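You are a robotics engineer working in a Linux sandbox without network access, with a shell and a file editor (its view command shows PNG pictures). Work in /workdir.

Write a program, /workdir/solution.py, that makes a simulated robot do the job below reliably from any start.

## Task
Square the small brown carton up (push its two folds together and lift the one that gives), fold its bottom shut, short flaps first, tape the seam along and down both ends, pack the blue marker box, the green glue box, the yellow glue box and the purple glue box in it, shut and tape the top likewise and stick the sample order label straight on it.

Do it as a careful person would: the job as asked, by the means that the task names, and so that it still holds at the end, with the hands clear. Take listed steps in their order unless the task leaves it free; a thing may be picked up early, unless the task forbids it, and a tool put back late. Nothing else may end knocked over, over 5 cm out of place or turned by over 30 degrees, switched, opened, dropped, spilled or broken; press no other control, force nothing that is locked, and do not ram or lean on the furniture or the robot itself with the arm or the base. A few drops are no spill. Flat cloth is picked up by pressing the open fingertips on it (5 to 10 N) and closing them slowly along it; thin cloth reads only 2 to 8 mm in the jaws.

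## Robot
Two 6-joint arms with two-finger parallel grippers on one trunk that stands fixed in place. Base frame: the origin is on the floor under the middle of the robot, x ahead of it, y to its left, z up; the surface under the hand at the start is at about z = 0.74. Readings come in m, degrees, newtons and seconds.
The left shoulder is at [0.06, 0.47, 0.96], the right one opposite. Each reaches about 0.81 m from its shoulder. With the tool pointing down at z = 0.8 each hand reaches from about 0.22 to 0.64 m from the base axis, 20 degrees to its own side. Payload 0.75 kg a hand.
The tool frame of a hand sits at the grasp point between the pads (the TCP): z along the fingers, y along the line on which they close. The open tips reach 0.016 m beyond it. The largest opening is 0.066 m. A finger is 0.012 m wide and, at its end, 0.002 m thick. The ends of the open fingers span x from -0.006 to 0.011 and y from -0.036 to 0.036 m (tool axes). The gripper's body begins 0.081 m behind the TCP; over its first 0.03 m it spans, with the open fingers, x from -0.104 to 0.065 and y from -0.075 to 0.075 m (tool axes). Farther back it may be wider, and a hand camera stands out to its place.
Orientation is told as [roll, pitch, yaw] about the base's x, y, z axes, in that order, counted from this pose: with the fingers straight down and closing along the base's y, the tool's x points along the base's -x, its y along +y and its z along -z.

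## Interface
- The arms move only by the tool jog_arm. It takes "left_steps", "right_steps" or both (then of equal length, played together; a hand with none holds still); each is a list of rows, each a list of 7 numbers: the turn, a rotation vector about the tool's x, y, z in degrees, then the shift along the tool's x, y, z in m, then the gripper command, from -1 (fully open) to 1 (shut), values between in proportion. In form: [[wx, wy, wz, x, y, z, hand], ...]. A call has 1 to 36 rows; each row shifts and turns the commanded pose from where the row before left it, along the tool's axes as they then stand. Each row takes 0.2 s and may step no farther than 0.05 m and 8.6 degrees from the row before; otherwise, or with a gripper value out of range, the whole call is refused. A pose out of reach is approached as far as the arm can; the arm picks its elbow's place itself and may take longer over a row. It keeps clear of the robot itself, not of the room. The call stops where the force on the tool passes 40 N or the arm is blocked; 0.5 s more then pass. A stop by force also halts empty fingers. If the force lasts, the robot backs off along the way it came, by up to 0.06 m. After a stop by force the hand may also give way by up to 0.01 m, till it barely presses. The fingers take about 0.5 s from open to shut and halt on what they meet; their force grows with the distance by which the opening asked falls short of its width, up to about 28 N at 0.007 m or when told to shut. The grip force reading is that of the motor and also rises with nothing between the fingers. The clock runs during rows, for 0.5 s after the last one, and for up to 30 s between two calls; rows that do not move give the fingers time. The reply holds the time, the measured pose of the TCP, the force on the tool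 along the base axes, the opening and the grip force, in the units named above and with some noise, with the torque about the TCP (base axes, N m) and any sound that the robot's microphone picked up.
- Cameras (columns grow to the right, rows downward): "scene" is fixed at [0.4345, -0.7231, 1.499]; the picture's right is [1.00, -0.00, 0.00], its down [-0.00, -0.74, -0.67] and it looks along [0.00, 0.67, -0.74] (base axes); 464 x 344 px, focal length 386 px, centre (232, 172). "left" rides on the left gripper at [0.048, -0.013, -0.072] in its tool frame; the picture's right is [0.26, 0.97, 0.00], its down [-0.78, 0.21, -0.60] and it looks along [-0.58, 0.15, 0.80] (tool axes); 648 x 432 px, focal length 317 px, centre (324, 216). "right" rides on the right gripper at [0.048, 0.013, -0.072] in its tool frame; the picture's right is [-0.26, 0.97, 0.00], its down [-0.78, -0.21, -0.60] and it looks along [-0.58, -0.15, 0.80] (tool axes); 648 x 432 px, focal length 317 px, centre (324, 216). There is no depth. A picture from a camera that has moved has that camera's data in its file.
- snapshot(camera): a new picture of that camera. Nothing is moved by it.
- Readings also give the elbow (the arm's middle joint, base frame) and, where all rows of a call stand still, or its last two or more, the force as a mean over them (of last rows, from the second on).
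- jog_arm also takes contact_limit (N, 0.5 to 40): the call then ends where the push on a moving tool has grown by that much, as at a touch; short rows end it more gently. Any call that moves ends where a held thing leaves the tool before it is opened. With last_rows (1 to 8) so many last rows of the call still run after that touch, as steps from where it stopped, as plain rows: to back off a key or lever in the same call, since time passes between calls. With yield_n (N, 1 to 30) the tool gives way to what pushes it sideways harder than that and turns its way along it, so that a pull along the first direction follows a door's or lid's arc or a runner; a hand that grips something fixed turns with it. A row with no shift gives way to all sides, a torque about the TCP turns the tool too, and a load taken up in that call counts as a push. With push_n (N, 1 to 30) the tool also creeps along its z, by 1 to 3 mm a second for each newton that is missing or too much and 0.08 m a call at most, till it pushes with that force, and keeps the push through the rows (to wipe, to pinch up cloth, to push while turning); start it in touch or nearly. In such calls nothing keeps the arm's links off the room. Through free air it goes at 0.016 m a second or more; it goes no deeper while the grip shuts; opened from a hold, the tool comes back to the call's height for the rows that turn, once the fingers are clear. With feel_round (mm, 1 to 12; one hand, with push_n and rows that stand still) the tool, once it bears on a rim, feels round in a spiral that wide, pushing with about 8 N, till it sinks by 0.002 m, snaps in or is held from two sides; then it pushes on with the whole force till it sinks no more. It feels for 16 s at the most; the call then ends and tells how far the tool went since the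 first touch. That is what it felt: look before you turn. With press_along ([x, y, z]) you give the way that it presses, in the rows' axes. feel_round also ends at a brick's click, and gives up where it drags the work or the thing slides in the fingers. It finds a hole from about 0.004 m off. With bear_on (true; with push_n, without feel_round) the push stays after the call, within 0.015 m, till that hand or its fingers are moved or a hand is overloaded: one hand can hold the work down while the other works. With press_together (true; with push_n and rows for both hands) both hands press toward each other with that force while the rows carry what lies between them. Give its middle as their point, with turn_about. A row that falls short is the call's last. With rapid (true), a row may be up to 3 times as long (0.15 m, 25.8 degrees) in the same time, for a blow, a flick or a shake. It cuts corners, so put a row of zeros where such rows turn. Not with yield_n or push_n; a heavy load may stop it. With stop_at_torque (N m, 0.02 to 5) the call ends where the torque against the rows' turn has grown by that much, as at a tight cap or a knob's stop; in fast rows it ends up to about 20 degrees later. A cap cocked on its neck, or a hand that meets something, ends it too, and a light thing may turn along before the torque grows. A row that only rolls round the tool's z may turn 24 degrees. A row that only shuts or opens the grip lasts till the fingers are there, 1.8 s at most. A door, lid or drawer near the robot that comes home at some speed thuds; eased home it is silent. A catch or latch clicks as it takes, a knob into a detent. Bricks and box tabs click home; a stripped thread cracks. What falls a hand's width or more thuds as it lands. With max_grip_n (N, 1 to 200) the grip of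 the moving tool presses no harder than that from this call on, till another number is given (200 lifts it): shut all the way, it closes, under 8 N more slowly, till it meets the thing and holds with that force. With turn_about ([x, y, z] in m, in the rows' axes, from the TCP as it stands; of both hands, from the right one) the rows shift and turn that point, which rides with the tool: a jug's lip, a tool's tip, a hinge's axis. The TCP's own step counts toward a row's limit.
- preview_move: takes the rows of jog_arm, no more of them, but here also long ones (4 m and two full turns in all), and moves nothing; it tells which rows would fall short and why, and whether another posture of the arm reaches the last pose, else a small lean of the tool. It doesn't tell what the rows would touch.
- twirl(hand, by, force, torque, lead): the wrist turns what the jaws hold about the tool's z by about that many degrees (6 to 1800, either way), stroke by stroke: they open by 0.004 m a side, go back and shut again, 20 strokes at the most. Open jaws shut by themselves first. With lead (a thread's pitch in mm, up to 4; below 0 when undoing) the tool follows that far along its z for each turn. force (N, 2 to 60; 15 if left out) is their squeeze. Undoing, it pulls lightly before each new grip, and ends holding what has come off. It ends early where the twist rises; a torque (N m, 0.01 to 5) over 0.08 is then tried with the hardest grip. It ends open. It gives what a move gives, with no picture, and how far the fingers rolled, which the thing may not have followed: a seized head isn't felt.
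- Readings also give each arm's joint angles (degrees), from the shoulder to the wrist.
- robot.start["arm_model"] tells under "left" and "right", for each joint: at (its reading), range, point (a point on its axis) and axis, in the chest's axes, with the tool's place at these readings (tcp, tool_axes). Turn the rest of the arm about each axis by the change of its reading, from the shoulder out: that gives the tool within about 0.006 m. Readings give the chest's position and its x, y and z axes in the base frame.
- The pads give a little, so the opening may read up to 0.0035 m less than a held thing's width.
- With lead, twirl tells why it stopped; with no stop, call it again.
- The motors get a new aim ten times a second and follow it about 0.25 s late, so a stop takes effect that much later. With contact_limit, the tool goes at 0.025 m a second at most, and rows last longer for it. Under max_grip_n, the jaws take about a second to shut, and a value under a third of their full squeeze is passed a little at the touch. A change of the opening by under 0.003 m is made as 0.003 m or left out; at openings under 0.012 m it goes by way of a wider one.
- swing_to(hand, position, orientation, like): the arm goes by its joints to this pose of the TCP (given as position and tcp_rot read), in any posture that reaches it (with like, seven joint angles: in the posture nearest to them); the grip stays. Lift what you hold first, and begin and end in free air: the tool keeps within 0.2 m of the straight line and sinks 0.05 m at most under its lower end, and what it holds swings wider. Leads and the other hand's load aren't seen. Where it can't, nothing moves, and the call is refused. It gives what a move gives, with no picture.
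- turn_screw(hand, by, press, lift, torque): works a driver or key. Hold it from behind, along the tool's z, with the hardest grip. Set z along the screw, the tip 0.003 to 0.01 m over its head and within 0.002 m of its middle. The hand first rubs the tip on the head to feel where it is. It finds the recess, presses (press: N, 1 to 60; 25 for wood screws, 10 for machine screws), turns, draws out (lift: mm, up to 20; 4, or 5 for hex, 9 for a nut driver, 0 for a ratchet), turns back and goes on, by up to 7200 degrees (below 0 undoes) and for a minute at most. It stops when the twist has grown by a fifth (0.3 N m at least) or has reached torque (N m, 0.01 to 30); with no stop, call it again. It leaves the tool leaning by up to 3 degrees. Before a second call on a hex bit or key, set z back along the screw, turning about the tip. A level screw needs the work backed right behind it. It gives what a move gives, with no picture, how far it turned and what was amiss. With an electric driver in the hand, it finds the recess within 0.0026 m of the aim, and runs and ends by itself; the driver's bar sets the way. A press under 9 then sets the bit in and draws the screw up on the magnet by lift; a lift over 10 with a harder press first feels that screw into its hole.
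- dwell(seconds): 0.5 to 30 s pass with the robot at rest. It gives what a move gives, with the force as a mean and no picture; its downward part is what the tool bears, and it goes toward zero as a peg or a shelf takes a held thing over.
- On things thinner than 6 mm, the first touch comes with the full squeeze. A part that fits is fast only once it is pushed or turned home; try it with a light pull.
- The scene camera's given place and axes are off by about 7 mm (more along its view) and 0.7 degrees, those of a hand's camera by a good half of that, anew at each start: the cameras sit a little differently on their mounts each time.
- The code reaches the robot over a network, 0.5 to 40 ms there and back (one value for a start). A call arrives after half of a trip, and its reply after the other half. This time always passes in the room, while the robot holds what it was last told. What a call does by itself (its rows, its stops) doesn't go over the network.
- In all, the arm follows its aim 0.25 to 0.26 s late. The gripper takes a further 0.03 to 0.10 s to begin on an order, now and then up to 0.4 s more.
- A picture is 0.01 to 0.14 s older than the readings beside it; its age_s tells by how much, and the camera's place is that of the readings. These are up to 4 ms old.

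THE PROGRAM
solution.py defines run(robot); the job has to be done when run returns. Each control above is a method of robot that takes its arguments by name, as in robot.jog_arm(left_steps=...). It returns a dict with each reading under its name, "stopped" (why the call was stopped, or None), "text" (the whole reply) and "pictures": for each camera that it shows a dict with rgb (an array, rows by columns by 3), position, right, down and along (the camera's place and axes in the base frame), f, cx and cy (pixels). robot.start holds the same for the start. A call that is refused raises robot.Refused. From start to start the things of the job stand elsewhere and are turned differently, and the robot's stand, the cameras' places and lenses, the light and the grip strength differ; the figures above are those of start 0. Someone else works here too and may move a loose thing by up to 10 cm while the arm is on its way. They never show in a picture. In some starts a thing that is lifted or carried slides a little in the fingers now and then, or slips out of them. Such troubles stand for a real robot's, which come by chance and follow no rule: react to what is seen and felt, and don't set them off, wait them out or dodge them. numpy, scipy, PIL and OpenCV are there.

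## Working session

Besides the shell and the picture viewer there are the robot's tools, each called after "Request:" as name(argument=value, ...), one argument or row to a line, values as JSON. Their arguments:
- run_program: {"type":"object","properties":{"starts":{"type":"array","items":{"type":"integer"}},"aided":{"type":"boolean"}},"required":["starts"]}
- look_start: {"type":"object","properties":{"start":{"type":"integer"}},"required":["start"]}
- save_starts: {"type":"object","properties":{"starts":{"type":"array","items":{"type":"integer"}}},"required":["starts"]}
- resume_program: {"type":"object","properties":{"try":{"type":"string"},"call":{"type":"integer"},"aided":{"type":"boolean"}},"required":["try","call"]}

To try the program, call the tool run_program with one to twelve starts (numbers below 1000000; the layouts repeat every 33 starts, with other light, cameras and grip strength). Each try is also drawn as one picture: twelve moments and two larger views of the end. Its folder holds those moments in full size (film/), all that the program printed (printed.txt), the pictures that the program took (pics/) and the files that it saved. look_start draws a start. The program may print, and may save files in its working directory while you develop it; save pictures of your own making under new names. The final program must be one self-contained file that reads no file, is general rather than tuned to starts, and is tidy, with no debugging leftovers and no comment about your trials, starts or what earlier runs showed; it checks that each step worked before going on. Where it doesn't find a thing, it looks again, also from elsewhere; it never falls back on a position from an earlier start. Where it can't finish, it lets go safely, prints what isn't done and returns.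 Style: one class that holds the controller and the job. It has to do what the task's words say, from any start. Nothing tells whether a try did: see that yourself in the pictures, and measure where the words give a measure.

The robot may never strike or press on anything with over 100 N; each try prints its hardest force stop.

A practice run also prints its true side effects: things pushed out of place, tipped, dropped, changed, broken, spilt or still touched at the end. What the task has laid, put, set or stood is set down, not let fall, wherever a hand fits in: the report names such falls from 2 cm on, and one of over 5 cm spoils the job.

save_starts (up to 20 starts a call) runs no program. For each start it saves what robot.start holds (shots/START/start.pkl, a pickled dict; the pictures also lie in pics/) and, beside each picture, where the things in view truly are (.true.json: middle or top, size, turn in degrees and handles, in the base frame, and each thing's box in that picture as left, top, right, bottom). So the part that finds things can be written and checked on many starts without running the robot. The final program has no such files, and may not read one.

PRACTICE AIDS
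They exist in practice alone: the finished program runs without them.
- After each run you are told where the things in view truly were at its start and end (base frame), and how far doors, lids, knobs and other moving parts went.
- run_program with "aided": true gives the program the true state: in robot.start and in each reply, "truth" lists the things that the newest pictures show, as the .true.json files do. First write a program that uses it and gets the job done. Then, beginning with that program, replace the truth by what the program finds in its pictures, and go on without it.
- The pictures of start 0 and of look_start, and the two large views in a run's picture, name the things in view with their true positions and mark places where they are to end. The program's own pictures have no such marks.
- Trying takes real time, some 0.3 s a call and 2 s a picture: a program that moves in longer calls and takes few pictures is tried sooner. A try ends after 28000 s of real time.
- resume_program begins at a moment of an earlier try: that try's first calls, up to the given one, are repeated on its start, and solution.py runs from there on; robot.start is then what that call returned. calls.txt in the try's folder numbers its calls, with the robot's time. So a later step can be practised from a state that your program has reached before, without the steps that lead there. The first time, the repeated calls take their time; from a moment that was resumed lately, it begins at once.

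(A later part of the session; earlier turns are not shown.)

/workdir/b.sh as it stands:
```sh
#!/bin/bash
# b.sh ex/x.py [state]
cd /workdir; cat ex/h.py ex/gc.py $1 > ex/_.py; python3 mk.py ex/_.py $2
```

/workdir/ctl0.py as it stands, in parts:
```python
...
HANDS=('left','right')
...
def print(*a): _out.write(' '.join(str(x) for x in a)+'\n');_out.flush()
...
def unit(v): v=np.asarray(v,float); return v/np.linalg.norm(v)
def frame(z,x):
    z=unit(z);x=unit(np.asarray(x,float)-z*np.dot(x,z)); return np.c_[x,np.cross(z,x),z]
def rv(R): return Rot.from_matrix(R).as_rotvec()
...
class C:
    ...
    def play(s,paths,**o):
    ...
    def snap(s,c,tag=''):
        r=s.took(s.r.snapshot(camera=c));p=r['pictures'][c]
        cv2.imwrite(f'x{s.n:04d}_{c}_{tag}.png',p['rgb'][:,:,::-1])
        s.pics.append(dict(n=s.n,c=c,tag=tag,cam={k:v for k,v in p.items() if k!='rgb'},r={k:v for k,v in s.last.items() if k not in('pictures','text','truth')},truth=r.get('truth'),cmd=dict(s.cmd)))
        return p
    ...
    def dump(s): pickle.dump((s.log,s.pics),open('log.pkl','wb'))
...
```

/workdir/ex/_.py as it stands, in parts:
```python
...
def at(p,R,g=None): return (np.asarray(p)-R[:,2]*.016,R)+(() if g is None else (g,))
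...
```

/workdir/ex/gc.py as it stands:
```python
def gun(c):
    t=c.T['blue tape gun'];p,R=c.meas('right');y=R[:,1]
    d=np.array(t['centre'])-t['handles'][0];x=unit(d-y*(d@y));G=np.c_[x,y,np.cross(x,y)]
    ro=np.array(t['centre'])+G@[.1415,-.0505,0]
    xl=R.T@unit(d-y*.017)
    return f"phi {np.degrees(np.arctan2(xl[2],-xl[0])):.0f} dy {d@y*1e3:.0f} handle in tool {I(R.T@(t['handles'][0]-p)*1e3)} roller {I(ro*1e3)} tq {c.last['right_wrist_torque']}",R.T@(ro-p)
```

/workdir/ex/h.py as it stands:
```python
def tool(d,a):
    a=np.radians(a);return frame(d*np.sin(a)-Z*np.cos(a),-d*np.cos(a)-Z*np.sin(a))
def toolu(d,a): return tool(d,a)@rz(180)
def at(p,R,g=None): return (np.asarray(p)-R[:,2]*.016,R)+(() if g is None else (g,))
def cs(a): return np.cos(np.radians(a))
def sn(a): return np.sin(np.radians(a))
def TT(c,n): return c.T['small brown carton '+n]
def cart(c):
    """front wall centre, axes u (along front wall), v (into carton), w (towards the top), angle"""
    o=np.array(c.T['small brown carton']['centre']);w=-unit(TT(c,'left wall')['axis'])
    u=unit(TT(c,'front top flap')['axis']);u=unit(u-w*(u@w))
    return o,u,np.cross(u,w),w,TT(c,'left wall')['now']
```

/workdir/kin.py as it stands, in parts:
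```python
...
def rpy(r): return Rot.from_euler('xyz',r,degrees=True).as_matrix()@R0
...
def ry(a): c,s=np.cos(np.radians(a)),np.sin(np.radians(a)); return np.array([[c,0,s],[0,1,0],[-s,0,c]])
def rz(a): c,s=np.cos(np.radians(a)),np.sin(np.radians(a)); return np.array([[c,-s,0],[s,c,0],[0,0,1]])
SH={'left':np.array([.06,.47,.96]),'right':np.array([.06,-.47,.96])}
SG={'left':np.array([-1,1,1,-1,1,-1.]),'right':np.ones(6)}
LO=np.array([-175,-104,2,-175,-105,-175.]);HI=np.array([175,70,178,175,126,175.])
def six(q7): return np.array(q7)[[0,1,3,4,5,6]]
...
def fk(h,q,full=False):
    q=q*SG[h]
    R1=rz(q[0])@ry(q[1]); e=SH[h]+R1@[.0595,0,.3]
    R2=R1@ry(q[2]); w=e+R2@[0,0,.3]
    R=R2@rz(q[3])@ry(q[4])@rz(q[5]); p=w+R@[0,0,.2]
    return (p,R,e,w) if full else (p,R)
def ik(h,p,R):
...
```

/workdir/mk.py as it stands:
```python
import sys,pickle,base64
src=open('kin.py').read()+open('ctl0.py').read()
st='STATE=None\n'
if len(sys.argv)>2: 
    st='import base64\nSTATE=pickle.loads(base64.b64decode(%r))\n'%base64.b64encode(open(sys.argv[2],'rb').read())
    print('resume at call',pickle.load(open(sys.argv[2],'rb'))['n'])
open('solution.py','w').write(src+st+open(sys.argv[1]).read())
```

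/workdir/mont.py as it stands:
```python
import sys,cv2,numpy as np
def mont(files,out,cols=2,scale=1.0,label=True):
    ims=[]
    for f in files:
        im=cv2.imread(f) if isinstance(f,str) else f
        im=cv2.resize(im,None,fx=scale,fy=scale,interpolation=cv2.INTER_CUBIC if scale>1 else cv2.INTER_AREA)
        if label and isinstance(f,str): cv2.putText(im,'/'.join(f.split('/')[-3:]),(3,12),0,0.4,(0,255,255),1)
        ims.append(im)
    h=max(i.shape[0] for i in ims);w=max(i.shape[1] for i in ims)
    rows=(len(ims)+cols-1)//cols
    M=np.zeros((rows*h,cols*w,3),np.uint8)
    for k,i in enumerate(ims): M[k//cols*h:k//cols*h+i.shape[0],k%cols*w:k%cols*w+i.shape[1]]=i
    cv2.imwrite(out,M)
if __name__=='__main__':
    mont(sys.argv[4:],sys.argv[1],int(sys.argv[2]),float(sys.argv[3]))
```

View /workdir/v/a.png

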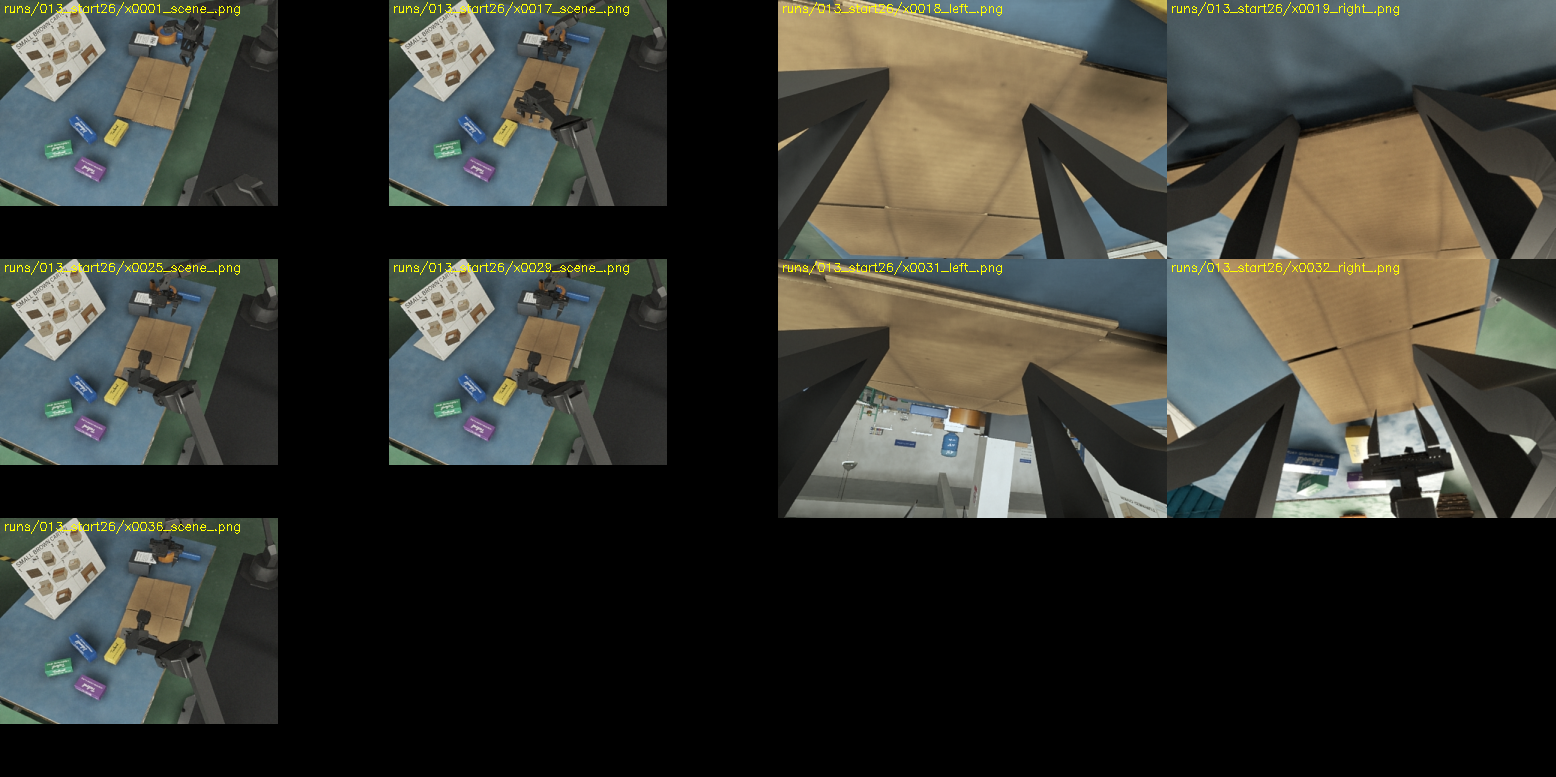

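```bash
cd /workdir; cat >> ex/h.py <<'E'
def jpath(c,h,q,wj=30,v=.2):
    q0=min(ik(h,*c.cmd[h]),key=lambda x:np.abs(x-c.q(h)).sum());n=max(1,int(np.abs(q-q0).max()/(wj*.2))+1)
    while True:
        P=[fk(h,q0+(q-q0)*k/n) for k in range(n+1)]
        if all(np.linalg.norm(a[0]-b[0])<v*.2 and np.linalg.norm(rv(a[1].T@b[1]))<np.radians(8.3) for a,b in zip(P,P[1:])): break
        n+=1
    return [p+(c.g[h],) for p in P[1:]]
E
cat > ex/cal.py <<'E'
def job(c):
    rng=np.random.default_rng(int(c.last['left_position'][0]*1e4))
    c.snap('scene');o=np.array(c.T['small brown carton']['centre']) if 'small brown carton' in c.T else np.array([.4,0,.74])
    park={h:min(ik(h,[.3,s*.5,1.1],rpy([0,0,0])),key=lambda x:np.abs(x-c.q(h)).sum()) for h,s in zip(HANDS,(1,-1))}
    c.play({h:jpath(c,h,park[h]) for h in HANDS})
    def ok(h,q):
        p,R,e,w=fk(h,q,True)
        pts=[p,w,p-R[:,2]*.1,p-R[:,2]*.1-R[:,0]*.11]
        return all(x[2]>.87 and x[0]<o[0]+.1 and (x[0]>.27 or x[2]>1.0) for x in pts) and np.all(q>LO+8) and np.all(q<HI-8) and q[2]>25 and abs(q[4])>15
    for h,s in zip(HANDS,(1,-1)):
        q=park[h];n=0
        while n<36:
            p=np.array([rng.uniform(.3,.56),s*rng.uniform(-.1,.42),rng.uniform(.87,1.1)])
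            tg=np.array([o[0]+rng.uniform(-.0,.3),o[1]+rng.uniform(-.25,.3),.74])
            d=unit(tg-p);x=rng.normal(size=3);A=frame(d,x);Rc=frame([-.58,s*.15,.8],[1,0,0]);R=A@Rc.T
            S=[x for x in ik(h,p,R) if np.abs(x-q).max()<100 and all(ok(h,q+(x-q)*t) for t in np.linspace(.1,1,10))]
            if not S: continue
            q=S[0];n+=1
            P=jpath(c,h,q);c.play({h:P+[P[-1]]*2});c.snap(h)
        up=c.cmd[h][0].copy();up[2]=max(up[2],1.05)
        c.play({h:jpath(c,h,park[h])})
    pickle.dump(c.T,open('T.pkl','wb'))
E
./b.sh ex/cal.py
```

```text
(no output)
```

Request:
run_program(
  starts=[26,19,13],
  aided=true,
)

```text
start 26: the program ran to its end; ended at 252 s after 148 calls; force stops 0; side effects: none; picture: runs/014_start26/film.png
truly, at the start (base frame, m): small brown carton middle [0.478, -0.049, 0.742], turned -84.0 degrees; blue marker box middle [0.68, 0.209, 0.76], turned -24.0 degrees; small brown carton inside top [0.433, -0.054, 0.828], turned -84.0 degrees; green glue box middle [0.718, 0.331, 0.761], turned 36.0 degrees; yellow glue box middle [0.544, 0.165, 0.754], turned -94.0 degrees; purple glue box middle [0.562, 0.355, 0.754], turned -4.0 degrees; sample order label middle [0.636, -0.388, 0.815], turned -79.0 degrees; small brown carton left bottom flap middle [0.385, -0.024, 0.749], turned to 0.0 degrees (shut 90.0, open 0.0); small brown carton front bottom flap middle [0.385, -0.059, 0.742], turned to 0.0 degrees (shut 90.0, open 0.0); small brown carton back bottom flap middle [0.402, -0.228, 0.752], turned to 0.0 degrees (shut 90.0, open 0.0); small brown carton left wall middle [0.474, -0.015, 0.749], turned to 2.0 degrees (shut 90.0, open 0.0); small brown carton back wall middle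 [0.496, -0.218, 0.752], turned to 178.0 degrees (shut 90.0, open 0.0); small brown carton left top flap middle [0.564, -0.005, 0.749], turned to 0.0 degrees (shut 90.0, open 0.0); small brown carton front top flap middle [0.571, -0.04, 0.742], turned to 0.0 degrees (shut 90.0, open 0.0); small brown carton back top flap middle [0.589, -0.209, 0.752], turned to 0.0 degrees (shut 90.0, open 0.0)
truly, at the end (base frame, m): small brown carton middle [0.478, -0.049, 0.742], turned -84.0 degrees; blue marker box middle [0.68, 0.209, 0.76], turned -24.0 degrees; small brown carton inside top [0.433, -0.054, 0.828], turned -84.0 degrees; green glue box middle [0.718, 0.331, 0.761], turned 36.0 degrees; yellow glue box middle [0.544, 0.165, 0.754], turned -94.0 degrees; purple glue box middle [0.562, 0.355, 0.754], turned -4.0 degrees; sample order label middle [0.636, -0.388, 0.815], turned -79.0 degrees; blue tape gun middle [0.534, -0.532, 0.769], turned 2.0 degrees; small brown carton right bottom flap middle [0.41, -0.263, 0.745], turned to -0.0 degrees (shut 90.0, open 0.0)
truly, parts that move: small brown carton left bottom flap turns from 90 (shut) to 0 (open) degrees: 0 at the start, 0 to 0 on the way, 0 at the end; small brown carton front bottom flap turns from 90 (shut) to 0 (open) degrees: 0 at the start, 0 to 0 on the way, 0 at the end; small brown carton back bottom flap turns from 90 (shut) to 0 (open) degrees: 0 at the start, 0 to 0 on the way, 0 at the end; small brown carton left wall turns from 90 (shut) to 0 (open) degrees: 2 at the start, 2 to 2 on the way, 2 at the end; small brown carton back wall turns from 90 (shut) to 0 (open) degrees: 178 at the start, 178 to 178 on the way, 178 at the end; small brown carton left top flap turns from 90 (shut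) to 0 (open) degrees: 0 at the start, 0 to 0 on the way, 0 at the end; small brown carton front top flap turns from 90 (shut) to 0 (open) degrees: 0 at the start, 0 to 0 on the way, 0 at the end; small brown carton back top flap turns from 90 (shut) to 0 (open) degrees: 0 at the start, 0 to 0 on the way, 0 at the end

start 19: the program ran to its end; ended at 252 s after 148 calls; force stops 0; side effects: none; picture: runs/014_start19/film.png
truly, at the start (base frame, m): small brown carton middle [0.497, 0.063, 0.742], turned -90.0 degrees; blue marker box middle [0.605, 0.361, 0.76], turned -74.0 degrees; small brown carton inside top [0.452, 0.063, 0.828], turned -90.0 degrees; green glue box middle [0.49, 0.497, 0.761], turned 82.0 degrees; yellow glue box middle [0.521, 0.241, 0.754], turned 3.0 degrees; purple glue box middle [0.461, 0.324, 0.754], turned -174.0 degrees; sample order label middle [0.69, -0.281, 0.815], turned -75.0 degrees; small brown carton back bottom flap middle [0.404, -0.107, 0.752], turned to 0.0 degrees (shut 90.0, open 0.0); small brown carton front bottom flap middle [0.403, 0.063, 0.742], turned to 0.0 degrees (shut 90.0, open 0.0); small brown carton left bottom flap middle [0.407, 0.098, 0.749], turned to 0.0 degrees (shut 90.0, open 0.0); small brown carton back wall middle [0.498, -0.107, 0.752], turned to 178.0 degrees (shut 90.0, open 0.0); small brown carton left wall middle [0.497, 0.098, 0.749], turned to 2.0 degrees (shut 90.0, open 0.0); small brown carton back top flap middle [0.591, -0.106, 0.752], turned to 0.0 degrees (shut 90.0, open 0.0); small brown carton left top flap middle [0.587, 0.099, 0.749], turned to 0.0 degrees (shut 90.0, open 0.0); small brown carton front top flap middle [0.591, 0.064,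 0.742], turned to 0.0 degrees (shut 90.0, open 0.0)
truly, at the end (base frame, m): small brown carton middle [0.497, 0.063, 0.742], turned -90.0 degrees; blue marker box middle [0.605, 0.361, 0.76], turned -74.0 degrees; small brown carton inside top [0.452, 0.063, 0.828], turned -90.0 degrees; green glue box middle [0.49, 0.497, 0.761], turned 82.0 degrees; yellow glue box middle [0.521, 0.241, 0.754], turned 3.0 degrees; purple glue box middle [0.461, 0.324, 0.754], turned -174.0 degrees; sample order label middle [0.69, -0.281, 0.815], turned -75.0 degrees
truly, parts that move: small brown carton back bottom flap turns from 90 (shut) to 0 (open) degrees: 0 at the start, 0 to 0 on the way, 0 at the end; small brown carton front bottom flap turns from 90 (shut) to 0 (open) degrees: 0 at the start, 0 to 0 on the way, 0 at the end; small brown carton left bottom flap turns from 90 (shut) to 0 (open) degrees: 0 at the start, 0 to 0 on the way, 0 at the end; small brown carton back wall turns from 90 (shut) to 0 (open) degrees: 178 at the start, 178 to 178 on the way, 178 at the end; small brown carton left wall turns from 90 (shut) to 0 (open) degrees: 2 at the start, 2 to 2 on the way, 2 at the end; small brown carton back top flap turns from 90 (shut) to 0 (open) degrees: 0 at the start, 0 to 0 on the way, 0 at the end; small brown carton left top flap turns from 90 (shut) to 0 (open) degrees: 0 at the start, 0 to 0 on the way, 0 at the end; small brown carton front top flap turns from 90 (shut) to 0 (open) degrees: 0 at the start, 0 to 0 on the way, 0 at the end

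start 13: the program ran to its end; ended at 246 s after 148 calls; force stops 0; side effects: none; picture: runs/014_start13/film.png
truly, at the start (base frame, m): small brown carton middle [0.48, 0.075, 0.742], turned -90.0 degrees; blue marker box middle [0.534, 0.261, 0.76], turned 159.0 degrees; small brown carton inside top [0.435, 0.075, 0.828], turned -90.0 degrees; green glue box middle [0.647, 0.401, 0.761], turned 89.0 degrees; yellow glue box middle [0.415, 0.478, 0.754], turned 133.0 degrees; purple glue box middle [0.543, 0.452, 0.754], turned -77.0 degrees; sample order label middle [0.575, -0.31, 0.815], turned -90.0 degrees; small brown carton back bottom flap middle [0.386, -0.095, 0.752], turned to 0.0 degrees (shut 90.0, open 0.0); small brown carton front bottom flap middle [0.386, 0.075, 0.742], turned to 0.0 degrees (shut 90.0, open 0.0); small brown carton left bottom flap middle [0.39, 0.11, 0.749], turned to 0.0 degrees (shut 90.0, open 0.0); small brown carton right bottom flap middle [0.39, -0.13, 0.745], turned to -0.0 degrees (shut 90.0, open 0.0); small brown carton back wall middle [0.48, -0.095, 0.752], turned to 178.0 degrees (shut 90.0, open 0.0); small brown carton left wall middle [0.48, 0.11, 0.749], turned to 2.0 degrees (shut 90.0, open 0.0); small brown carton right wall middle [0.48, -0.13, 0.745], turned to 2.0 degrees (shut 90.0, open 0.0); small brown carton back top flap middle [0.574, -0.095, 0.752], turned to 0.0 degrees (shut 90.0, open 0.0); small brown carton front top flap middle [0.574, 0.075, 0.742], turned to 0.0 degrees (shut 90.0, open 0.0)
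truly, at the end (base frame, m): small brown carton middle [0.48, 0.075, 0.742], turned -90.0 degrees; blue marker box middle [0.534, 0.261, 0.76], turned 159.0 degrees; small brown carton inside top [0.435, 0.075, 0.828], turned -90.0 degrees; green glue box middle [0.647, 0.401, 0.761], turned 89.0 degrees; yellow glue box middle [0.415, 0.478, 0.754], turned 133.0 degrees; purple glue box middle [0.543, 0.452, 0.754], turned -77.0 degrees; sample order label middle [0.575, -0.31, 0.815], turned -90.0 degrees; blue tape gun middle [0.494, -0.446, 0.769], turned 10.0 degrees
truly, parts that move: small brown carton back bottom flap turns from 90 (shut) to 0 (open) degrees: 0 at the start, 0 to 0 on the way, 0 at the end; small brown carton front bottom flap turns from 90 (shut) to 0 (open) degrees: 0 at the start, 0 to 0 on the way, 0 at the end; small brown carton left bottom flap turns from 90 (shut) to 0 (open) degrees: 0 at the start, 0 to 0 on the way, 0 at the end; small brown carton right bottom flap turns from 90 (shut) to 0 (open) degrees: -0 at the start, -0 to -0 on the way, -0 at the end; small brown carton back wall turns from 90 (shut) to 0 (open) degrees: 178 at the start, 178 to 178 on the way, 178 at the end; small brown carton left wall turns from 90 (shut) to 0 (open) degrees: 2 at the start, 2 to 2 on the way, 2 at the end; small brown carton right wall turns from 90 (shut) to 0 (open) degrees: 2 at the start, 2 to 2 on the way, 2 at the end; small brown carton back top flap turns from 90 (shut) to 0 (open) degrees: 0 at the start, 0 to 0 on the way, 0 at the end
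```

```bash
cd /workdir; tail -n 20 runs/01[4-6]*/out.txt; python3 mont.py v/a.png 8 0.3 $(ls runs/014*/x*left*.png | head -24) $(ls runs/014*/x*right*.png | head -24)
```

```text
==> runs/014_start13/out.txt <==

==> runs/014_start19/out.txt <==

==> runs/014_start26/out.txt <==
```

View /workdir/v/a.png

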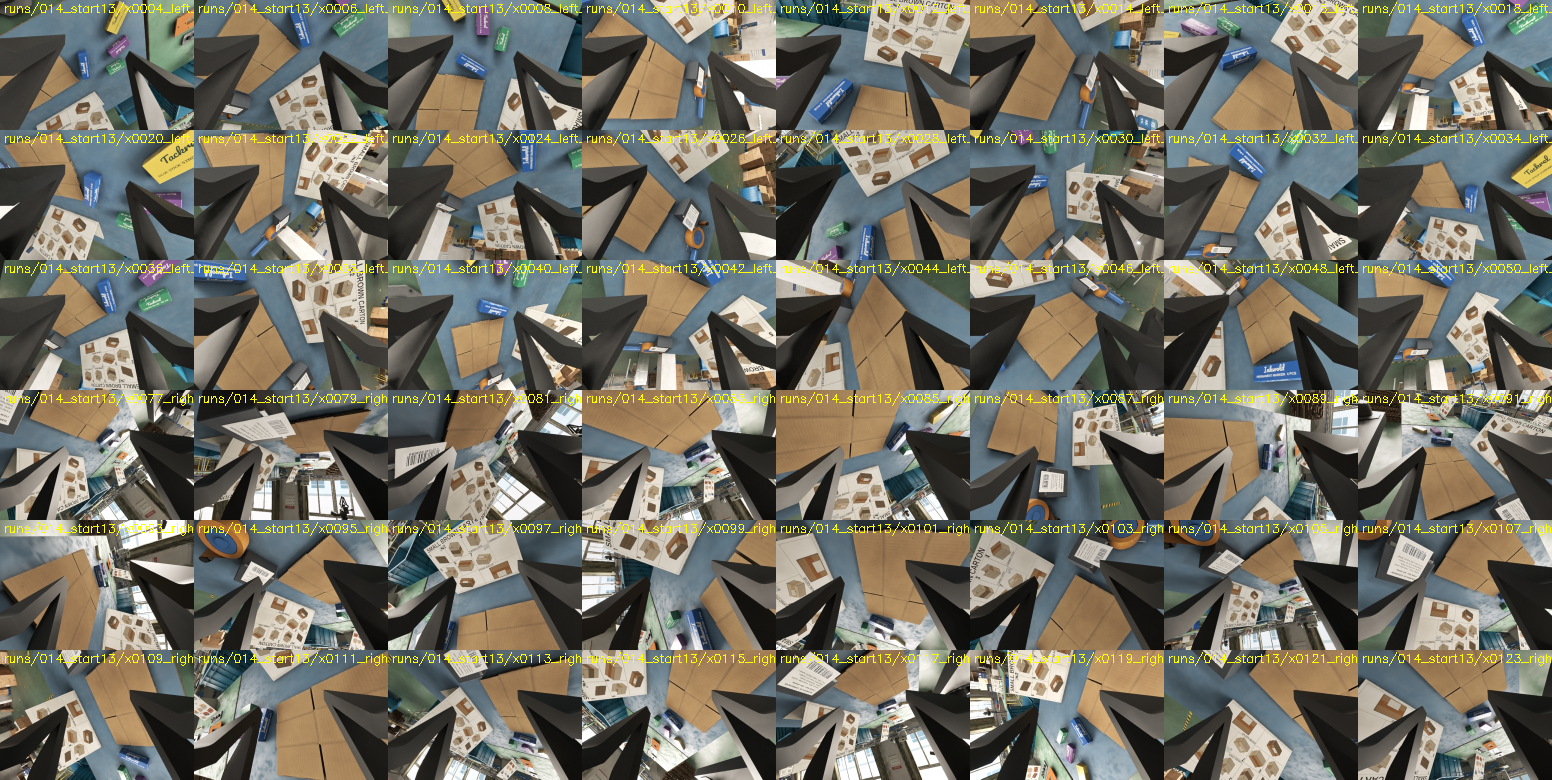

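```bash
cd /workdir; cat > vt.py <<'E'
import pickle,glob,cv2,numpy as np
from kin import *
from mont import mont
np.set_printoptions(precision=3,suppress=True,linewidth=200)
def rdir(run): return glob.glob(f'/workdir/runs/{run:03d}_*')[0] if isinstance(run,int) else '/workdir/runs/'+run
def load(run):
    D=rdir(run)
    log,pics=pickle.load(open(D+'/log.pkl','rb'))
    for p in pics: p['im']=cv2.imread(glob.glob(f"{D}/x{p['n']:04d}_*")[0])
    return log,{p['n']:p for p in pics}
def proj(p,X):
    d=np.atleast_2d(X)-p['position'];z=d@p['along']
    return np.c_[p['cx']+p['f']*(d@p['right'])/z,p['cy']+p['f']*(d@p['down'])/z]
E
cat > an1.py <<'E'
from vt import *
def axes(h,q):
    q=q*SG[h];R0_=rz(q[0]);R1=R0_@ry(q[1]);e=SH[h]+R1@[.0595,0,.3];R2=R1@ry(q[2]);w=e+R2@[0,0,.3];R3=R2@rz(q[3]);R4=R3@ry(q[4]);R=R4@rz(q[5])
    A=np.array([[0,0,1],R0_[:,1],R1[:,1],R2[:,2],R3[:,1],R[:,2]])*SG[h][:,None];O=np.array([SH[h],SH[h],e,w,w,w])
    return A,O,e,w,R
def grav(h,q):
    A,O,e,w,R=axes(h,q)
    P=[((SH[h]+e)/2,2),((e+w)/2,3),(w+R[:,2]*.08,6)]
    return np.array([[A[j]@np.cross(p-O[j],[0,0,-9.81])*(j<k) for p,k in P] for j in range(6)])
if __name__=='__main__':
  for run in ('014_start26','014_start19','014_start13'):
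    log,pics=load(run)
    for h in ('left','right'):
        E=[];D=[];G=[];prev=None;FK=[]
        for l in log:
            qm=six(l['r'][h+'_joint angles']);qc=min(ik(h,*l['cmd'][h]),key=lambda x:np.abs(x-qm).sum())
            p=np.array(l['r'][h+'_position']);R=rpy(l['r'][h+'_tcp_rot']);pf,Rf=fk(h,qm)
            FK.append(np.r_[(p-pf)*1e3,np.degrees(Rot.from_matrix(R@Rf.T).as_rotvec())])
            if prev is not None and np.abs(qc-prev).max()>1: E.append(qm-qc);D.append(qc-prev);G.append(grav(h,qm))
            prev=qc
        E,D,G=map(np.array,(E,D,G));print(run,h,'fk err',np.mean(FK,0),np.std(FK,0))
        for j in range(6):
            m=np.abs(D[:,j])>3
            X=np.c_[np.ones(m.sum()),np.sign(D[m,j]),G[m,j,2]];b=np.linalg.lstsq(X,E[m,j],rcond=None)[0]
            print('   j',j+1,'const,fric,grav',b,'res %.2f'%np.std(E[m,j]-X@b))
E
python3 an1.py
```

```text
014_start26 left fk err [ 0.09   0.037  0.349 -0.015 -0.051  0.056] [0.227 0.213 0.264 0.053 0.076 0.054]
   j 1 const,fric,grav [ 0.163 -0.149  0.   ] res 0.21
   j 2 const,fric,grav [-1.326 -1.095  0.547] res 0.25
   j 3 const,fric,grav [-0.225 -0.437  0.197] res 0.26
   j 4 const,fric,grav [-1.03  -0.101  0.271] res 0.41
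   j 5 const,fric,grav [-0.03  -0.178  0.752] res 0.39
   j 6 const,fric,grav [ 0.465 -0.123  0.   ] res 0.38
014_start26 right fk err [ 0.044 -0.116  0.259  0.005 -0.023 -0.044] [0.218 0.21  0.284 0.043 0.062 0.054]
   j 1 const,fric,grav [-0.241  0.024  0.   ] res 0.29
   j 2 const,fric,grav [-0.09  -0.896  0.088] res 0.29
   j 3 const,fric,grav [-0.29  -0.364  0.165] res 0.25
   j 4 const,fric,grav [ 0.478 -0.086 -0.301] res 0.42
   j 5 const,fric,grav [ 0.158 -0.277 -0.656] res 0.43
   j 6 const,fric,grav [-0.444 -0.126 -0.   ] res 0.47
014_start19 left fk err [ 0.092  0.063  0.291 -0.012 -0.01   0.055] [0.219 0.228 0.301 0.046 0.064 0.049]
   j 1 const,fric,grav [-0.14  -0.181  0.   ] res 0.15
   j 2 const,fric,grav [-0.559 -0.986  0.255] res 0.27
   j 3 const,fric,grav [-0.451 -0.362  0.173] res 0.17
   j 4 const,fric,grav [ 0.107 -0.293 -0.221] res 0.32
   j 5 const,fric,grav [ 0.197 -0.141 -0.118] res 0.22
   j 6 const,fric,grav [-0.08  -0.251  0.   ] res 0.33
014_start19 right fk err [ 0.001 -0.121  0.128  0.011  0.013 -0.065] [0.237 0.225 0.227 0.044 0.06  0.061]
   j 1 const,fric,grav [-0.062 -0.161  0.   ] res 0.23
   j 2 const,fric,grav [-0.827 -0.994  0.258] res 0.35
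   j 3 const,fric,grav [ 0.195 -0.372  0.009] res 0.32
   j 4 const,fric,grav [ 0.602 -0.296 -0.118] res 0.47
   j 5 const,fric,grav [ 0.103 -0.162 -0.182] res 0.29
   j 6 const,fric,grav [-0.349 -0.178 -0.   ] res 0.47
014_start13 left fk err [ 0.054  0.058  0.228 -0.02  -0.039  0.047] [0.216 0.2   0.272 0.042 0.061 0.061]
   j 1 const,fric,grav [ 0.057 -0.116  0.   ] res 0.15
   j 2 const,fric,grav [-1.301 -1.026  0.418] res 0.22
   j 3 const,fric,grav [-0.203 -0.405  0.132] res 0.15
   j 4 const,fric,grav [-0.267 -0.145 -0.411] res 0.34
   j 5 const,fric,grav [ 0.152 -0.254 -0.054] res 0.25
   j 6 const,fric,grav [ 0.18  -0.139 -0.   ] res 0.35
014_start13 right fk err [ 0.017 -0.033  0.22   0.026 -0.014 -0.044] [0.222 0.21  0.281 0.046 0.061 0.05 ]
   j 1 const,fric,grav [-0.314 -0.033  0.   ] res 0.35
   j 2 const,fric,grav [ 0.516 -0.878 -0.044] res 0.26
   j 3 const,fric,grav [-0.282 -0.347  0.153] res 0.24
   j 4 const,fric,grav [ 0.648 -0.1   -0.239] res 0.52
   j 5 const,fric,grav [ 0.229 -0.266 -0.848] res 0.38
   j 6 const,fric,grav [-0.356  0.047 -0.   ] res 0.61
```

```bash
cd /workdir; cat > an2.py <<'E'
from an1 import *
from scipy.optimize import least_squares
for run in ('014_start26','014_start19','014_start13'):
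    log,pics=load(run)
    st=pickle.load(open(f"shots/{run.split('start')[1]}/start.pkl",'rb'))
    for h in ('left','right'):
        p0=np.array(st[h+'_position']);L=[];prev=None
        for l in log:
            qm=six(l['r'][h+'_joint angles']);qc=min(ik(h,*l['cmd'][h]),key=lambda x:np.abs(x-qm).sum())
            if prev is not None and np.abs(qc-prev).max()>1: L.append((l['cmd'][h],qm,qc-prev,grav(h,qm)))
            prev=qc
        def res(x):
            dR=Rot.from_rotvec(np.radians(x[3:6])).as_matrix();o=[]
            for (p,R),qm,d,G in L:
                qc=min(ik(h,p0+x[:3]/1e3+dR@(p-p0),dR@R),key=lambda y:np.abs(y-qm).sum())
                o.append((qm-qc+x[6:12]*np.sign(d)-np.r_[0,x[12:16],0]*G[:,2])*(np.abs(d)>3))
            return np.ravel(o)
        r=least_squares(res,np.zeros(16),loss='soft_l1',f_scale=.1)
        print(run,h,st[h+'_tcp_rot'],'T',r.x[:6].round(1),'fr',r.x[6:12].round(2),'g',r.x[12:].round(2),'res',np.std(res(r.x).reshape(-1,6),0).round(2))
E
python3 an2.py
```

```text
014_start26 left [-1.6, 1.5, 0.0] T [-0.3  0.9  6.9  0.8 -0.6  0. ] fr [0.18 1.05 0.35 0.16 0.24 0.13] g [0.27 0.09 0.37 0.28] res [0.09 0.19 0.19 0.21 0.16 0.27]
014_start26 right [-0.6, 0.4, 0.0] T [-0.4 -0.2 10.2  1.1 -0.9  0.1] fr [0.17 0.97 0.45 0.15 0.24 0.2 ] g [0.28 0.13 0.6  0.44] res [0.11 0.23 0.22 0.17 0.21 0.2 ]
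014_start19 left [0.3, 0.3, -0.1] T [ 0.2  0.4  5.4 -0.5 -0.7 -0. ] fr [0.21 0.97 0.4  0.17 0.16 0.27] g [0.25 0.09 0.13 0.12] res [0.12 0.2  0.17 0.24 0.16 0.19]
014_start19 right [-0.7, 0.4, 0.0] T [ 0.2  2.1 11.4  1.3 -0.7  0.1] fr [0.21 0.97 0.4  0.16 0.19 0.21] g [0.26 0.15 0.57 0.36] res [0.1  0.21 0.25 0.25 0.2  0.23]
014_start13 left [0.2, 0.5, -0.1] T [-1.   0.4  5.8 -0.2 -1.   0.1] fr [0.16 0.99 0.42 0.14 0.23 0.17] g [0.27 0.09 0.58 0.47] res [0.1  0.18 0.15 0.19 0.17 0.23]
014_start13 right [-0.8, 0.3, 0.0] T [-1.4 -1.8 11.7  1.3 -0.6  0.1] fr [0.2  0.93 0.34 0.21 0.18 0.24] g [0.31 0.06 0.48 0.27] res [0.11 0.18 0.24 0.18 0.17 0.24]
```

```bash
cd /workdir; cat > ba.py <<'E'
from an1 import *
import scipy.sparse as sp,scipy.sparse.linalg as spl,sys,time
def camR(c): return np.c_[c['right'],c['down'],c['along']]
def tracks(P):
    sift=cv2.SIFT_create(contrastThreshold=.02,enable_precise_upscale=True)
    M={}
    for h in ('left','right'):
        S=np.array([p['im'].max(2) for p in P if p['c']==h],float);m=(np.percentile(S,60,axis=0)<80).astype(np.uint8)
        m=cv2.dilate(cv2.morphologyEx(m,cv2.MORPH_CLOSE,np.ones((25,25))),np.ones((11,11)));M[h]=1-m
    cv2.imwrite('v/b.png',np.hstack([M['left'],M['right']])*255)
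    for p in P:
        k,d=sift.detectAndCompute(cv2.cvtColor(p['im'],cv2.COLOR_BGR2GRAY),M[p['c']]);c=p['cam']
        p['uv']=(np.array([x.pt for x in k])+.5-[c['cx'],c['cy']])/c['f'];d=np.sqrt(d/d.sum(1,keepdims=True));p['d']=d
    par={}
    def find(a):
        while par.setdefault(a,a)!=a: par[a]=par[par[a]];a=par[a]
        return a
    npair=0
    for i,a in enumerate(P):
        for j,b in enumerate(P[:i]):
            if a['cam']['along']@b['cam']['along']<.3: continue
            S=a['d']@b['d'].T;k=S.argmax(1);s1=S[np.arange(len(k)),k];mut=S.argmax(0)[k]==np.arange(len(k));S[np.arange(len(k)),k]=0
            ok=np.flatnonzero(mut&((1-s1)<.55*(1-S.max(1))))
            if len(ok)<15: continue
            ra=np.c_[a['uv'][ok],np.ones(len(ok))]@camR(a['cam']).T;rb=np.c_[b['uv'][k[ok]],np.ones(len(ok))]@camR(b['cam']).T
            ra/=np.linalg.norm(ra,axis=1)[:,None];rb/=np.linalg.norm(rb,axis=1)[:,None];t=a['cam']['position']-b['cam']['position'];t/=np.linalg.norm(t)
            ok=ok[np.abs(np.cross(ra,rb)@t)<.15]
            if len(ok)<15: continue
            E,m=cv2.findEssentialMat(a['uv'][ok],b['uv'][k[ok]],np.eye(3),cv2.USAC_ACCURATE,.999,1/317)
            if m is None or m.sum()<15: continue
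            npair+=1
            for x in ok[m.ravel()>0]: par[find((i,x))]=find((j,k[x]))
    T={}
    for a in list(par): T.setdefault(find(a),[]).append(a)
    T=[t for t in T.values() if len(t)>=3 and len({a[0] for a in t})==len(t)]
    return [(n,i,*P[i]['uv'][x]) for n,t in enumerate(T) for i,x in t],npair
def solve(P,obs):
    obs=np.array(obs);pi=obs[:,0].astype(int);ci=obs[:,1].astype(int);uv=obs[:,2:];N=pi.max()+1;n=len(P)
    R0=np.array([camR(p['cam']) for p in P]);t0=np.array([p['cam']['position'] for p in P]);R=R0.copy();t=t0.copy();o=t0.mean(0)
    first=np.array([np.flatnonzero(pi==k)[0] for k in range(N)])
    r=np.einsum('nij,nj->ni',R[ci[first]],np.c_[uv[first],np.ones(N)]);r/=np.linalg.norm(r,axis=1)[:,None]
    rho=np.clip(-r[:,2]/(t[ci[first],2]-.76),.3,4);a=t0[ci[first]]
    for it in range(45):
        sc=max(1,30*.8**it)/317
        X=r[pi]+rho[pi,None]*(a[pi]-t[ci]);Y=np.einsum('nji,nj->ni',R[ci],X);z=np.maximum(Y[:,2],.05);e=Y[:,:2]/z[:,None]-uv
        J=np.zeros((len(z),2,3));J[:,0,0]=J[:,1,1]=1/z;J[:,:,2]=-Y[:,:2]/z[:,None]**2;J=np.einsum('nij,nkj->nik',J,R[ci])
        w=317/np.sqrt(1+(e**2).sum(1)/sc**2)/(sc*317)
        b1=np.cross(r,[.3,.5,.81]);b1/=np.linalg.norm(b1,axis=1)[:,None];b2=np.cross(r,b1)
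        Jc=np.concatenate([-J*rho[pi,None,None],np.cross(J,X[:,None,:])],2)*w[:,None,None]
        Jp=J@np.stack([b1[pi],b2[pi],a[pi]-t[ci]],2)*w[:,None,None];ew=(e*w[:,None]).ravel()
        rows=np.arange(2*len(z)).reshape(-1,2,1)
        A=sp.csr_matrix((Jc.ravel(),(np.broadcast_to(rows,Jc.shape).ravel(),np.broadcast_to(ci[:,None,None]*6+np.arange(6),Jc.shape).ravel())),shape=(2*len(z),6*n))
        B=sp.csr_matrix((Jp.ravel(),(np.broadcast_to(rows,Jp.shape).ravel(),np.broadcast_to(pi[:,None,None]*3+np.arange(3),Jp.shape).ravel())),shape=(2*len(z),3*N))
        V=np.zeros((N,3,3));np.add.at(V,pi,np.einsum('nki,nkj->nij',Jp,Jp));V+=np.eye(3)*1e-1
        Vi=sp.bsr_matrix((np.linalg.inv(V),np.arange(N),np.arange(N+1)))
        pw=np.tile(np.r_[[1/.02]*3,[1/.1]*3]**2,n);pe=np.c_[t-t0,Rot.from_matrix(R@R0.transpose(0,2,1)).as_rotvec()].ravel()
        W=A.T@B;H=(A.T@A-W@Vi@W.T).toarray()+np.diag(pw);g=A.T@ew-W@(Vi@(B.T@ew))+pw*pe
        dc=-np.linalg.solve(H,g);dp=-(Vi@(B.T@ew+W.T@dc)).reshape(-1,3);dc=dc.reshape(-1,6)
        t+=dc[:,:3];R=Rot.from_rotvec(dc[:,3:]).as_matrix()@R;r+=b1*dp[:,:1]+b2*dp[:,1:2];r/=np.linalg.norm(r,axis=1)[:,None];rho=np.clip(rho+dp[:,2],-.2,12)
    en=np.linalg.norm(e,axis=1)*317
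    return t,R,np.bincount(ci[en<1],minlength=n),np.median(en),a+r/rho[:,None],rho
if __name__=='__main__':
    for run in sys.argv[1:]:
        log,pics=load(run);P=[p for p in pics.values() if p['c']!='scene'];t0=time.time()
        obs,npair=tracks(P);t,R,cnt,med,X,rho=solve(P,obs)
        print(run,'pairs',npair,'obs',len(obs),'median px',med,'min cnt',np.sort(cnt)[:8],'rho hist',np.histogram(rho,[-1,-.05,.05,.2,.5,1,2,20])[0],time.time()-t0)
        for p in P: p.pop('im');p.pop('d')
        pickle.dump((P,obs,t,R,cnt,X,rho),open(f'v/ba_{run}.pkl','wb'))
E
python3 ba.py 014_start26 014_start19 014_start13
```

```text
014_start26 pairs 1180 obs 16341 median px 0.31132270907630494 min cnt [33 35 59 66 73 74 76 78] rho hist [   5    1  251  191  502 1301  639] 13.628066062927246
014_start19 pairs 1254 obs 18287 median px 0.3042461157139858 min cnt [14 23 32 47 61 62 73 89] rho hist [   7    2  340  270  373 1120  875] 16.625603199005127
014_start13 pairs 1477 obs 19724 median px 0.29193062654425156 min cnt [ 43  91  92 106 108 108 114 115] rho hist [   4    1  452  253  478 1387  735] 19.785233974456787
```

```bash
cd /workdir; cat > an3.py <<'E'
from ba import *
from scipy.optimize import least_squares
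H=('left','right')
def prep(run):
    P,obs,t,R,cnt,X,rho=pickle.load(open(f'v/ba_{run}.pkl','rb'));prev={}
    for p,a,b,n in zip(P,t,R,cnt):
        h=p['c'];q=six(p['r'][h+'_joint angles']);p['q']=q;p['t']=a;p['R']=b;p['cnt']=n;p['G']=grav(h,q);p['dq']=q-prev.get(h,q);prev[h]=q
        p['tp']=np.array(p['r'][h+'_position']);p['tR']=rpy(p['r'][h+'_tcp_rot'])
        p['mp']=p['tR'].T@(p['cam']['position']-p['tp']);p['mR']=p['tR'].T@camR(p['cam'])
    return [p for p in P if p['cnt']>40]
def E(v): return Rot.from_rotvec(np.radians(v)).as_matrix()
def fit(P,feat,nf,show=True):
    def res(x):
        o=[];Gr=E(x[3:6]);c0=np.array([.4,0,1.])
        for p in P:
            k=H.index(p['c']);y=x[7+k*(12+nf):7+(k+1)*(12+nf)];h=p['c']
            dq=y[:6]+feat(p)@y[12:]
            a,A=fk(h,p['q']+dq);a0,A0=fk(h,p['q']);A=A@A0.T@p['tR'];a=a-a0+p['tp']
            t=a+A@(p['mp']+y[6:9]/1e3);R=A@E(y[9:12])@p['mR']
            tt=c0+(1+x[6]/100)*Gr@(p['t']-c0)+x[:3]/1e3
            o.append(np.r_[A.T@(tt-t)*1e3,np.degrees(Rot.from_matrix(A.T@Gr@p['R']@R.T).as_rotvec())*4])
        return np.r_[np.ravel(o),x[7:13]*.1,x[13:19]*.3,x[19+nf:25+nf]*.1,x[25+nf:31+nf]*.3]
    r=least_squares(res,np.zeros(7+2*(12+nf)));e=res(r.x)[:-24].reshape(-1,6)/[1,1,1,4,4,4]
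    if show:
        print(' gauge',r.x[:7].round(1),'res',e.std(0).round(2))
        for k in range(2): y=r.x[7+k*(12+nf):7+(k+1)*(12+nf)];print('   off',y[:6].round(2),'mount',y[6:12].round(1),'feat',y[12:].round(2))
    return r.x,e
if __name__=='__main__':
  for run in ('014_start26','014_start19','014_start13'):
    P=prep(run);print(run)
    for h in H:
        e=np.array([np.r_[(p['t']-p['cam']['position'])*1e3,np.degrees(Rot.from_matrix(p['tR'].T@p['R']@camR(p['cam']).T@p['tR']).as_rotvec())] for p in P if p['c']==h]);print(h,'raw',e.mean(0),e.std(0),'mount sd',np.std([p['mp'] for p in P if p['c']==h],0)*1e3)
    fit(P,lambda p:np.zeros((6,0)),0)
    fit(P,lambda p:np.c_[np.diag(p['G'][:,2])[:,1:5],np.diag(np.sign(p['dq']))],10)
E
python3 an3.py
```

```text
014_start26
left raw [-0.051 -3.039 -2.74  -1.739  2.422  1.334] [7.445 6.428 7.01  1.582 1.414 1.311] mount sd [0.561 0.553 0.383]
right raw [0.217 3.097 2.679 1.174 1.147 0.695] [4.968 5.182 3.317 1.23  1.134 1.078] mount sd [0.292 0.389 0.217]
 gauge [-28.6  29.9 370.    3.1 -51.4  -5.  -17.6] res [37.14 44.63 54.1  27.54 18.11 15.74]
   off [  2.94   1.62 -73.1    6.94  59.93 192.56] mount [  -7.1  -21.7   -6.4 -143.4 -141.  -111.6] feat []
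   off [   4.38  -11.29  -43.49   26.96   29.05 -180.8 ] mount [ -20.1    4.4   42.5  110.2 -133.1  148.1] feat []
 gauge [-53.2  32.7 273.2  -1.3 -41.9  -7.9 -16.5] res [33.35 40.56 45.33 20.02 20.91 12.25]
   off [  12.88   -7.75 -101.01  -61.69   47.54  161.68] mount [  -5.5   47.9   -8.7  -53.9 -169.8  117.3] feat [  0.79  19.57  28.49   5.95  -2.38  -1.8   -3.62  -0.63  -7.86 -12.05]
   off [  10.04  -49.58  -42.93   38.03    7.54 -182.35] mount [ -39.6   -1.2   25.9   78.9 -117.3  163.5] feat [  6.55  10.75  35.87 -24.03  -2.1   -0.05   2.89   5.58  -1.06  -9.11]
014_start19
left raw [ 1.263  1.435  0.251  2.653 -1.219 -1.669] [4.981 4.926 5.305 1.504 2.166 1.568] mount sd [0.364 0.424 0.242]
right raw [-1.31  -1.448 -0.186 -2.028 -0.825  1.223] [4.526 3.883 5.272 1.078 1.435 1.131] mount sd [0.377 0.293 0.326]
 gauge [ 32.2 133.2 282.3   2.3  13.2  12.2  -9. ] res [41.97 48.48 49.6  26.11 21.35 30.77]
   off [-16.63 -18.31 -28.34  24.15 -14.17 -22.22] mount [-12.9 -20.  -25.4  -1.2 -56.8  -6.5] feat []
   off [  4.88  -5.62 -34.95  11.55  -6.98 -68.8 ] mount [-56.4 -31.1 114.4   3.5 -72.8  35.9] feat []
 gauge [-67.1  83.5 218.3  -1.3  16.2  11.  -12.6] res [46.63 41.08 41.87 23.67 18.41 25.46]
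   off [  2.26 -25.93   2.31  59.89 -10.91 -92.4 ] mount [ -62.1  -70.6 -103.9   -0.6  -60.8  -78.5] feat [ 1.73 -5.17 55.31 -7.24 -0.71 -2.76 -2.37 -5.3  -4.12 -4.88]
   off [ 10.06 -24.17 -17.    21.08 -10.01 -92.99] mount [-44.6  -2.3  44.2   8.  -76.1  58. ] feat [  2.83  -0.18  -1.4  -24.76   0.06  -1.63  -1.32  -8.57   0.38  -0.8 ]
014_start13
left raw [-4.365 -2.725 -0.386 -3.346 -0.455  0.869] [8.065 8.463 5.925 1.716 3.116 1.543] mount sd [0.452 0.577 0.405]
right raw [ 4.506  2.806  0.179 -1.328  0.125 -1.871] [3.724 2.156 3.195 0.851 0.998 0.768] mount sd [0.559 0.555 0.444]
 gauge [-84.  -52.9 379.7   4.4 -48.4   5.9 -24.3] res [47.31 40.03 46.18 29.28 17.76 24.66]
   off [  19.54  -22.68  -33.38   28.18    6.25 -102.05] mount [  -1.2   22.2   47.7  -83.4  -32.3 -144.6] feat []
   off [   2.49   -3.87  -68.53    2.13   62.11 -196.36] mount [  -0.7    9.9   -5.   164.  -164.4   56.7] feat []
 gauge [ 37.4 -59.9 248.1   5.8  17.5  11.  -17.1] res [46.95 44.2  47.79 25.41 31.1  28.19]
   off [  7.36 -12.88 -83.49  11.28 -12.55   7.01] mount [-40.6   9.6  51.7 -42.5 -37.1  -9.6] feat [ 0.73 16.48  0.27 29.24 -4.58 -0.38  0.21  0.11 -2.16 -5.16]
   off [ -8.88 -20.65 -50.81  -2.89  -6.57  76.9 ] mount [-36.3  -5.5  52.4  56.4 -67.8 -79. ] feat [ 1.25 11.67  7.47  6.    0.76 -2.62 -0.76 17.31 -6.11 21.84]
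```

```bash
cd /workdir; sed -i "s/A.T@Gr@p\['R'\]@R.T)/A.T@Gr@p['R']@R.T@A)/" an3.py; python3 an3.py | grep -v raw
```

```text
014_start26
 gauge [-0.1 -1.9 -3.7 -0.2 -0.3 -1.  -1. ] res [0.54 0.71 0.63 0.1  0.09 0.06]
   off [ 1.2   0.65 -0.64 -4.02  0.79 -1.8 ] mount [-4.3  5.6  8.3  0.1  0.  -2.1] feat []
   off [ 0.92  0.75 -0.54 -2.19 -0.05  4.29] mount [ 4.8  4.5 -1.1  0.1  0.3 -1.7] feat []
 gauge [-0.3 -1.8 -4.4 -0.2 -0.2 -1.  -1. ] res [0.51 0.66 0.57 0.08 0.07 0.05]
   off [ 1.2   0.69 -0.55 -3.94  0.79 -1.91] mount [-4.1  5.5  8.3  0.1  0.  -2.3] feat [-0.   -0.02  0.34  0.27 -0.01 -0.    0.03 -0.01 -0.   -0.01]
   off [ 0.95  0.64 -0.49 -2.15 -0.07  4.23] mount [ 4.7  4.6 -1.   0.1  0.3 -1.6] feat [ 0.04 -0.01  0.18  0.21 -0.01  0.02  0.07 -0.01  0.03  0.03]
014_start19
 gauge [-0.4 -1.2  2.8 -0.3  1.  -0.2  1. ] res [0.69 0.75 0.64 0.15 0.13 0.11]
   off [-1.29 -0.39  0.43  4.3   0.79 -1.32] mount [-2.4  1.4  1.5  0.2  0.1 -0.9] feat []
   off [-0.98 -0.46  0.57  3.06  0.6   0.45] mount [ 4.4  1.6 -0.2  0.   0.  -0.6] feat []
 gauge [-0.3 -1.5  3.3 -0.4  0.9 -0.2  0.9] res [0.59 0.66 0.58 0.13 0.11 0.1 ]
   off [-1.26 -0.24  0.63  4.19  0.74 -1.26] mount [-2.6  1.3  1.4  0.2  0.1 -0.8] feat [-0.04 -0.08 -0.46 -0.38 -0.01 -0.03 -0.09 -0.01  0.03  0.01]
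   off [-1.   -0.42  0.18  3.03  0.54  0.44] mount [ 4.6  1.7 -0.5  0.   0.  -0.7] feat [-0.02  0.14 -0.05 -0.21 -0.   -0.   -0.04  0.    0.   -0.02]
014_start13
 gauge [ 3.8 -9.3  3.3  0.4 -2.2 -0.5 -1.1] res [0.43 0.55 0.45 0.12 0.09 0.07]
   off [ 2.36  0.28 -0.73 -5.26 -2.73  2.21] mount [-2.   0.4  0.3 -0.1 -0.4  0.1] feat []
   off [-0.9  -0.46 -0.02  0.74 -0.31 -3.23] mount [ 0.7  0.1  3.7 -0.1  0.5  0.1] feat []
 gauge [ 3.5 -9.5  3.2  0.4 -2.2 -0.5 -1.1] res [0.4  0.57 0.38 0.08 0.07 0.06]
   off [ 2.4   0.12 -0.58 -5.26 -2.74  2.26] mount [-1.9  0.4  0.3 -0.1 -0.4  0.1] feat [ 0.04 -0.04 -0.04 -0.11 -0.02  0.01  0.04 -0.01 -0.01 -0.  ]
   off [-0.91 -0.62  0.22  0.8  -0.27 -3.17] mount [ 0.9  0.   3.6 -0.1  0.5  0.1] feat [ 0.03 -0.07  0.29  0.19 -0.01 -0.01  0.01 -0.05  0.    0.  ]
```

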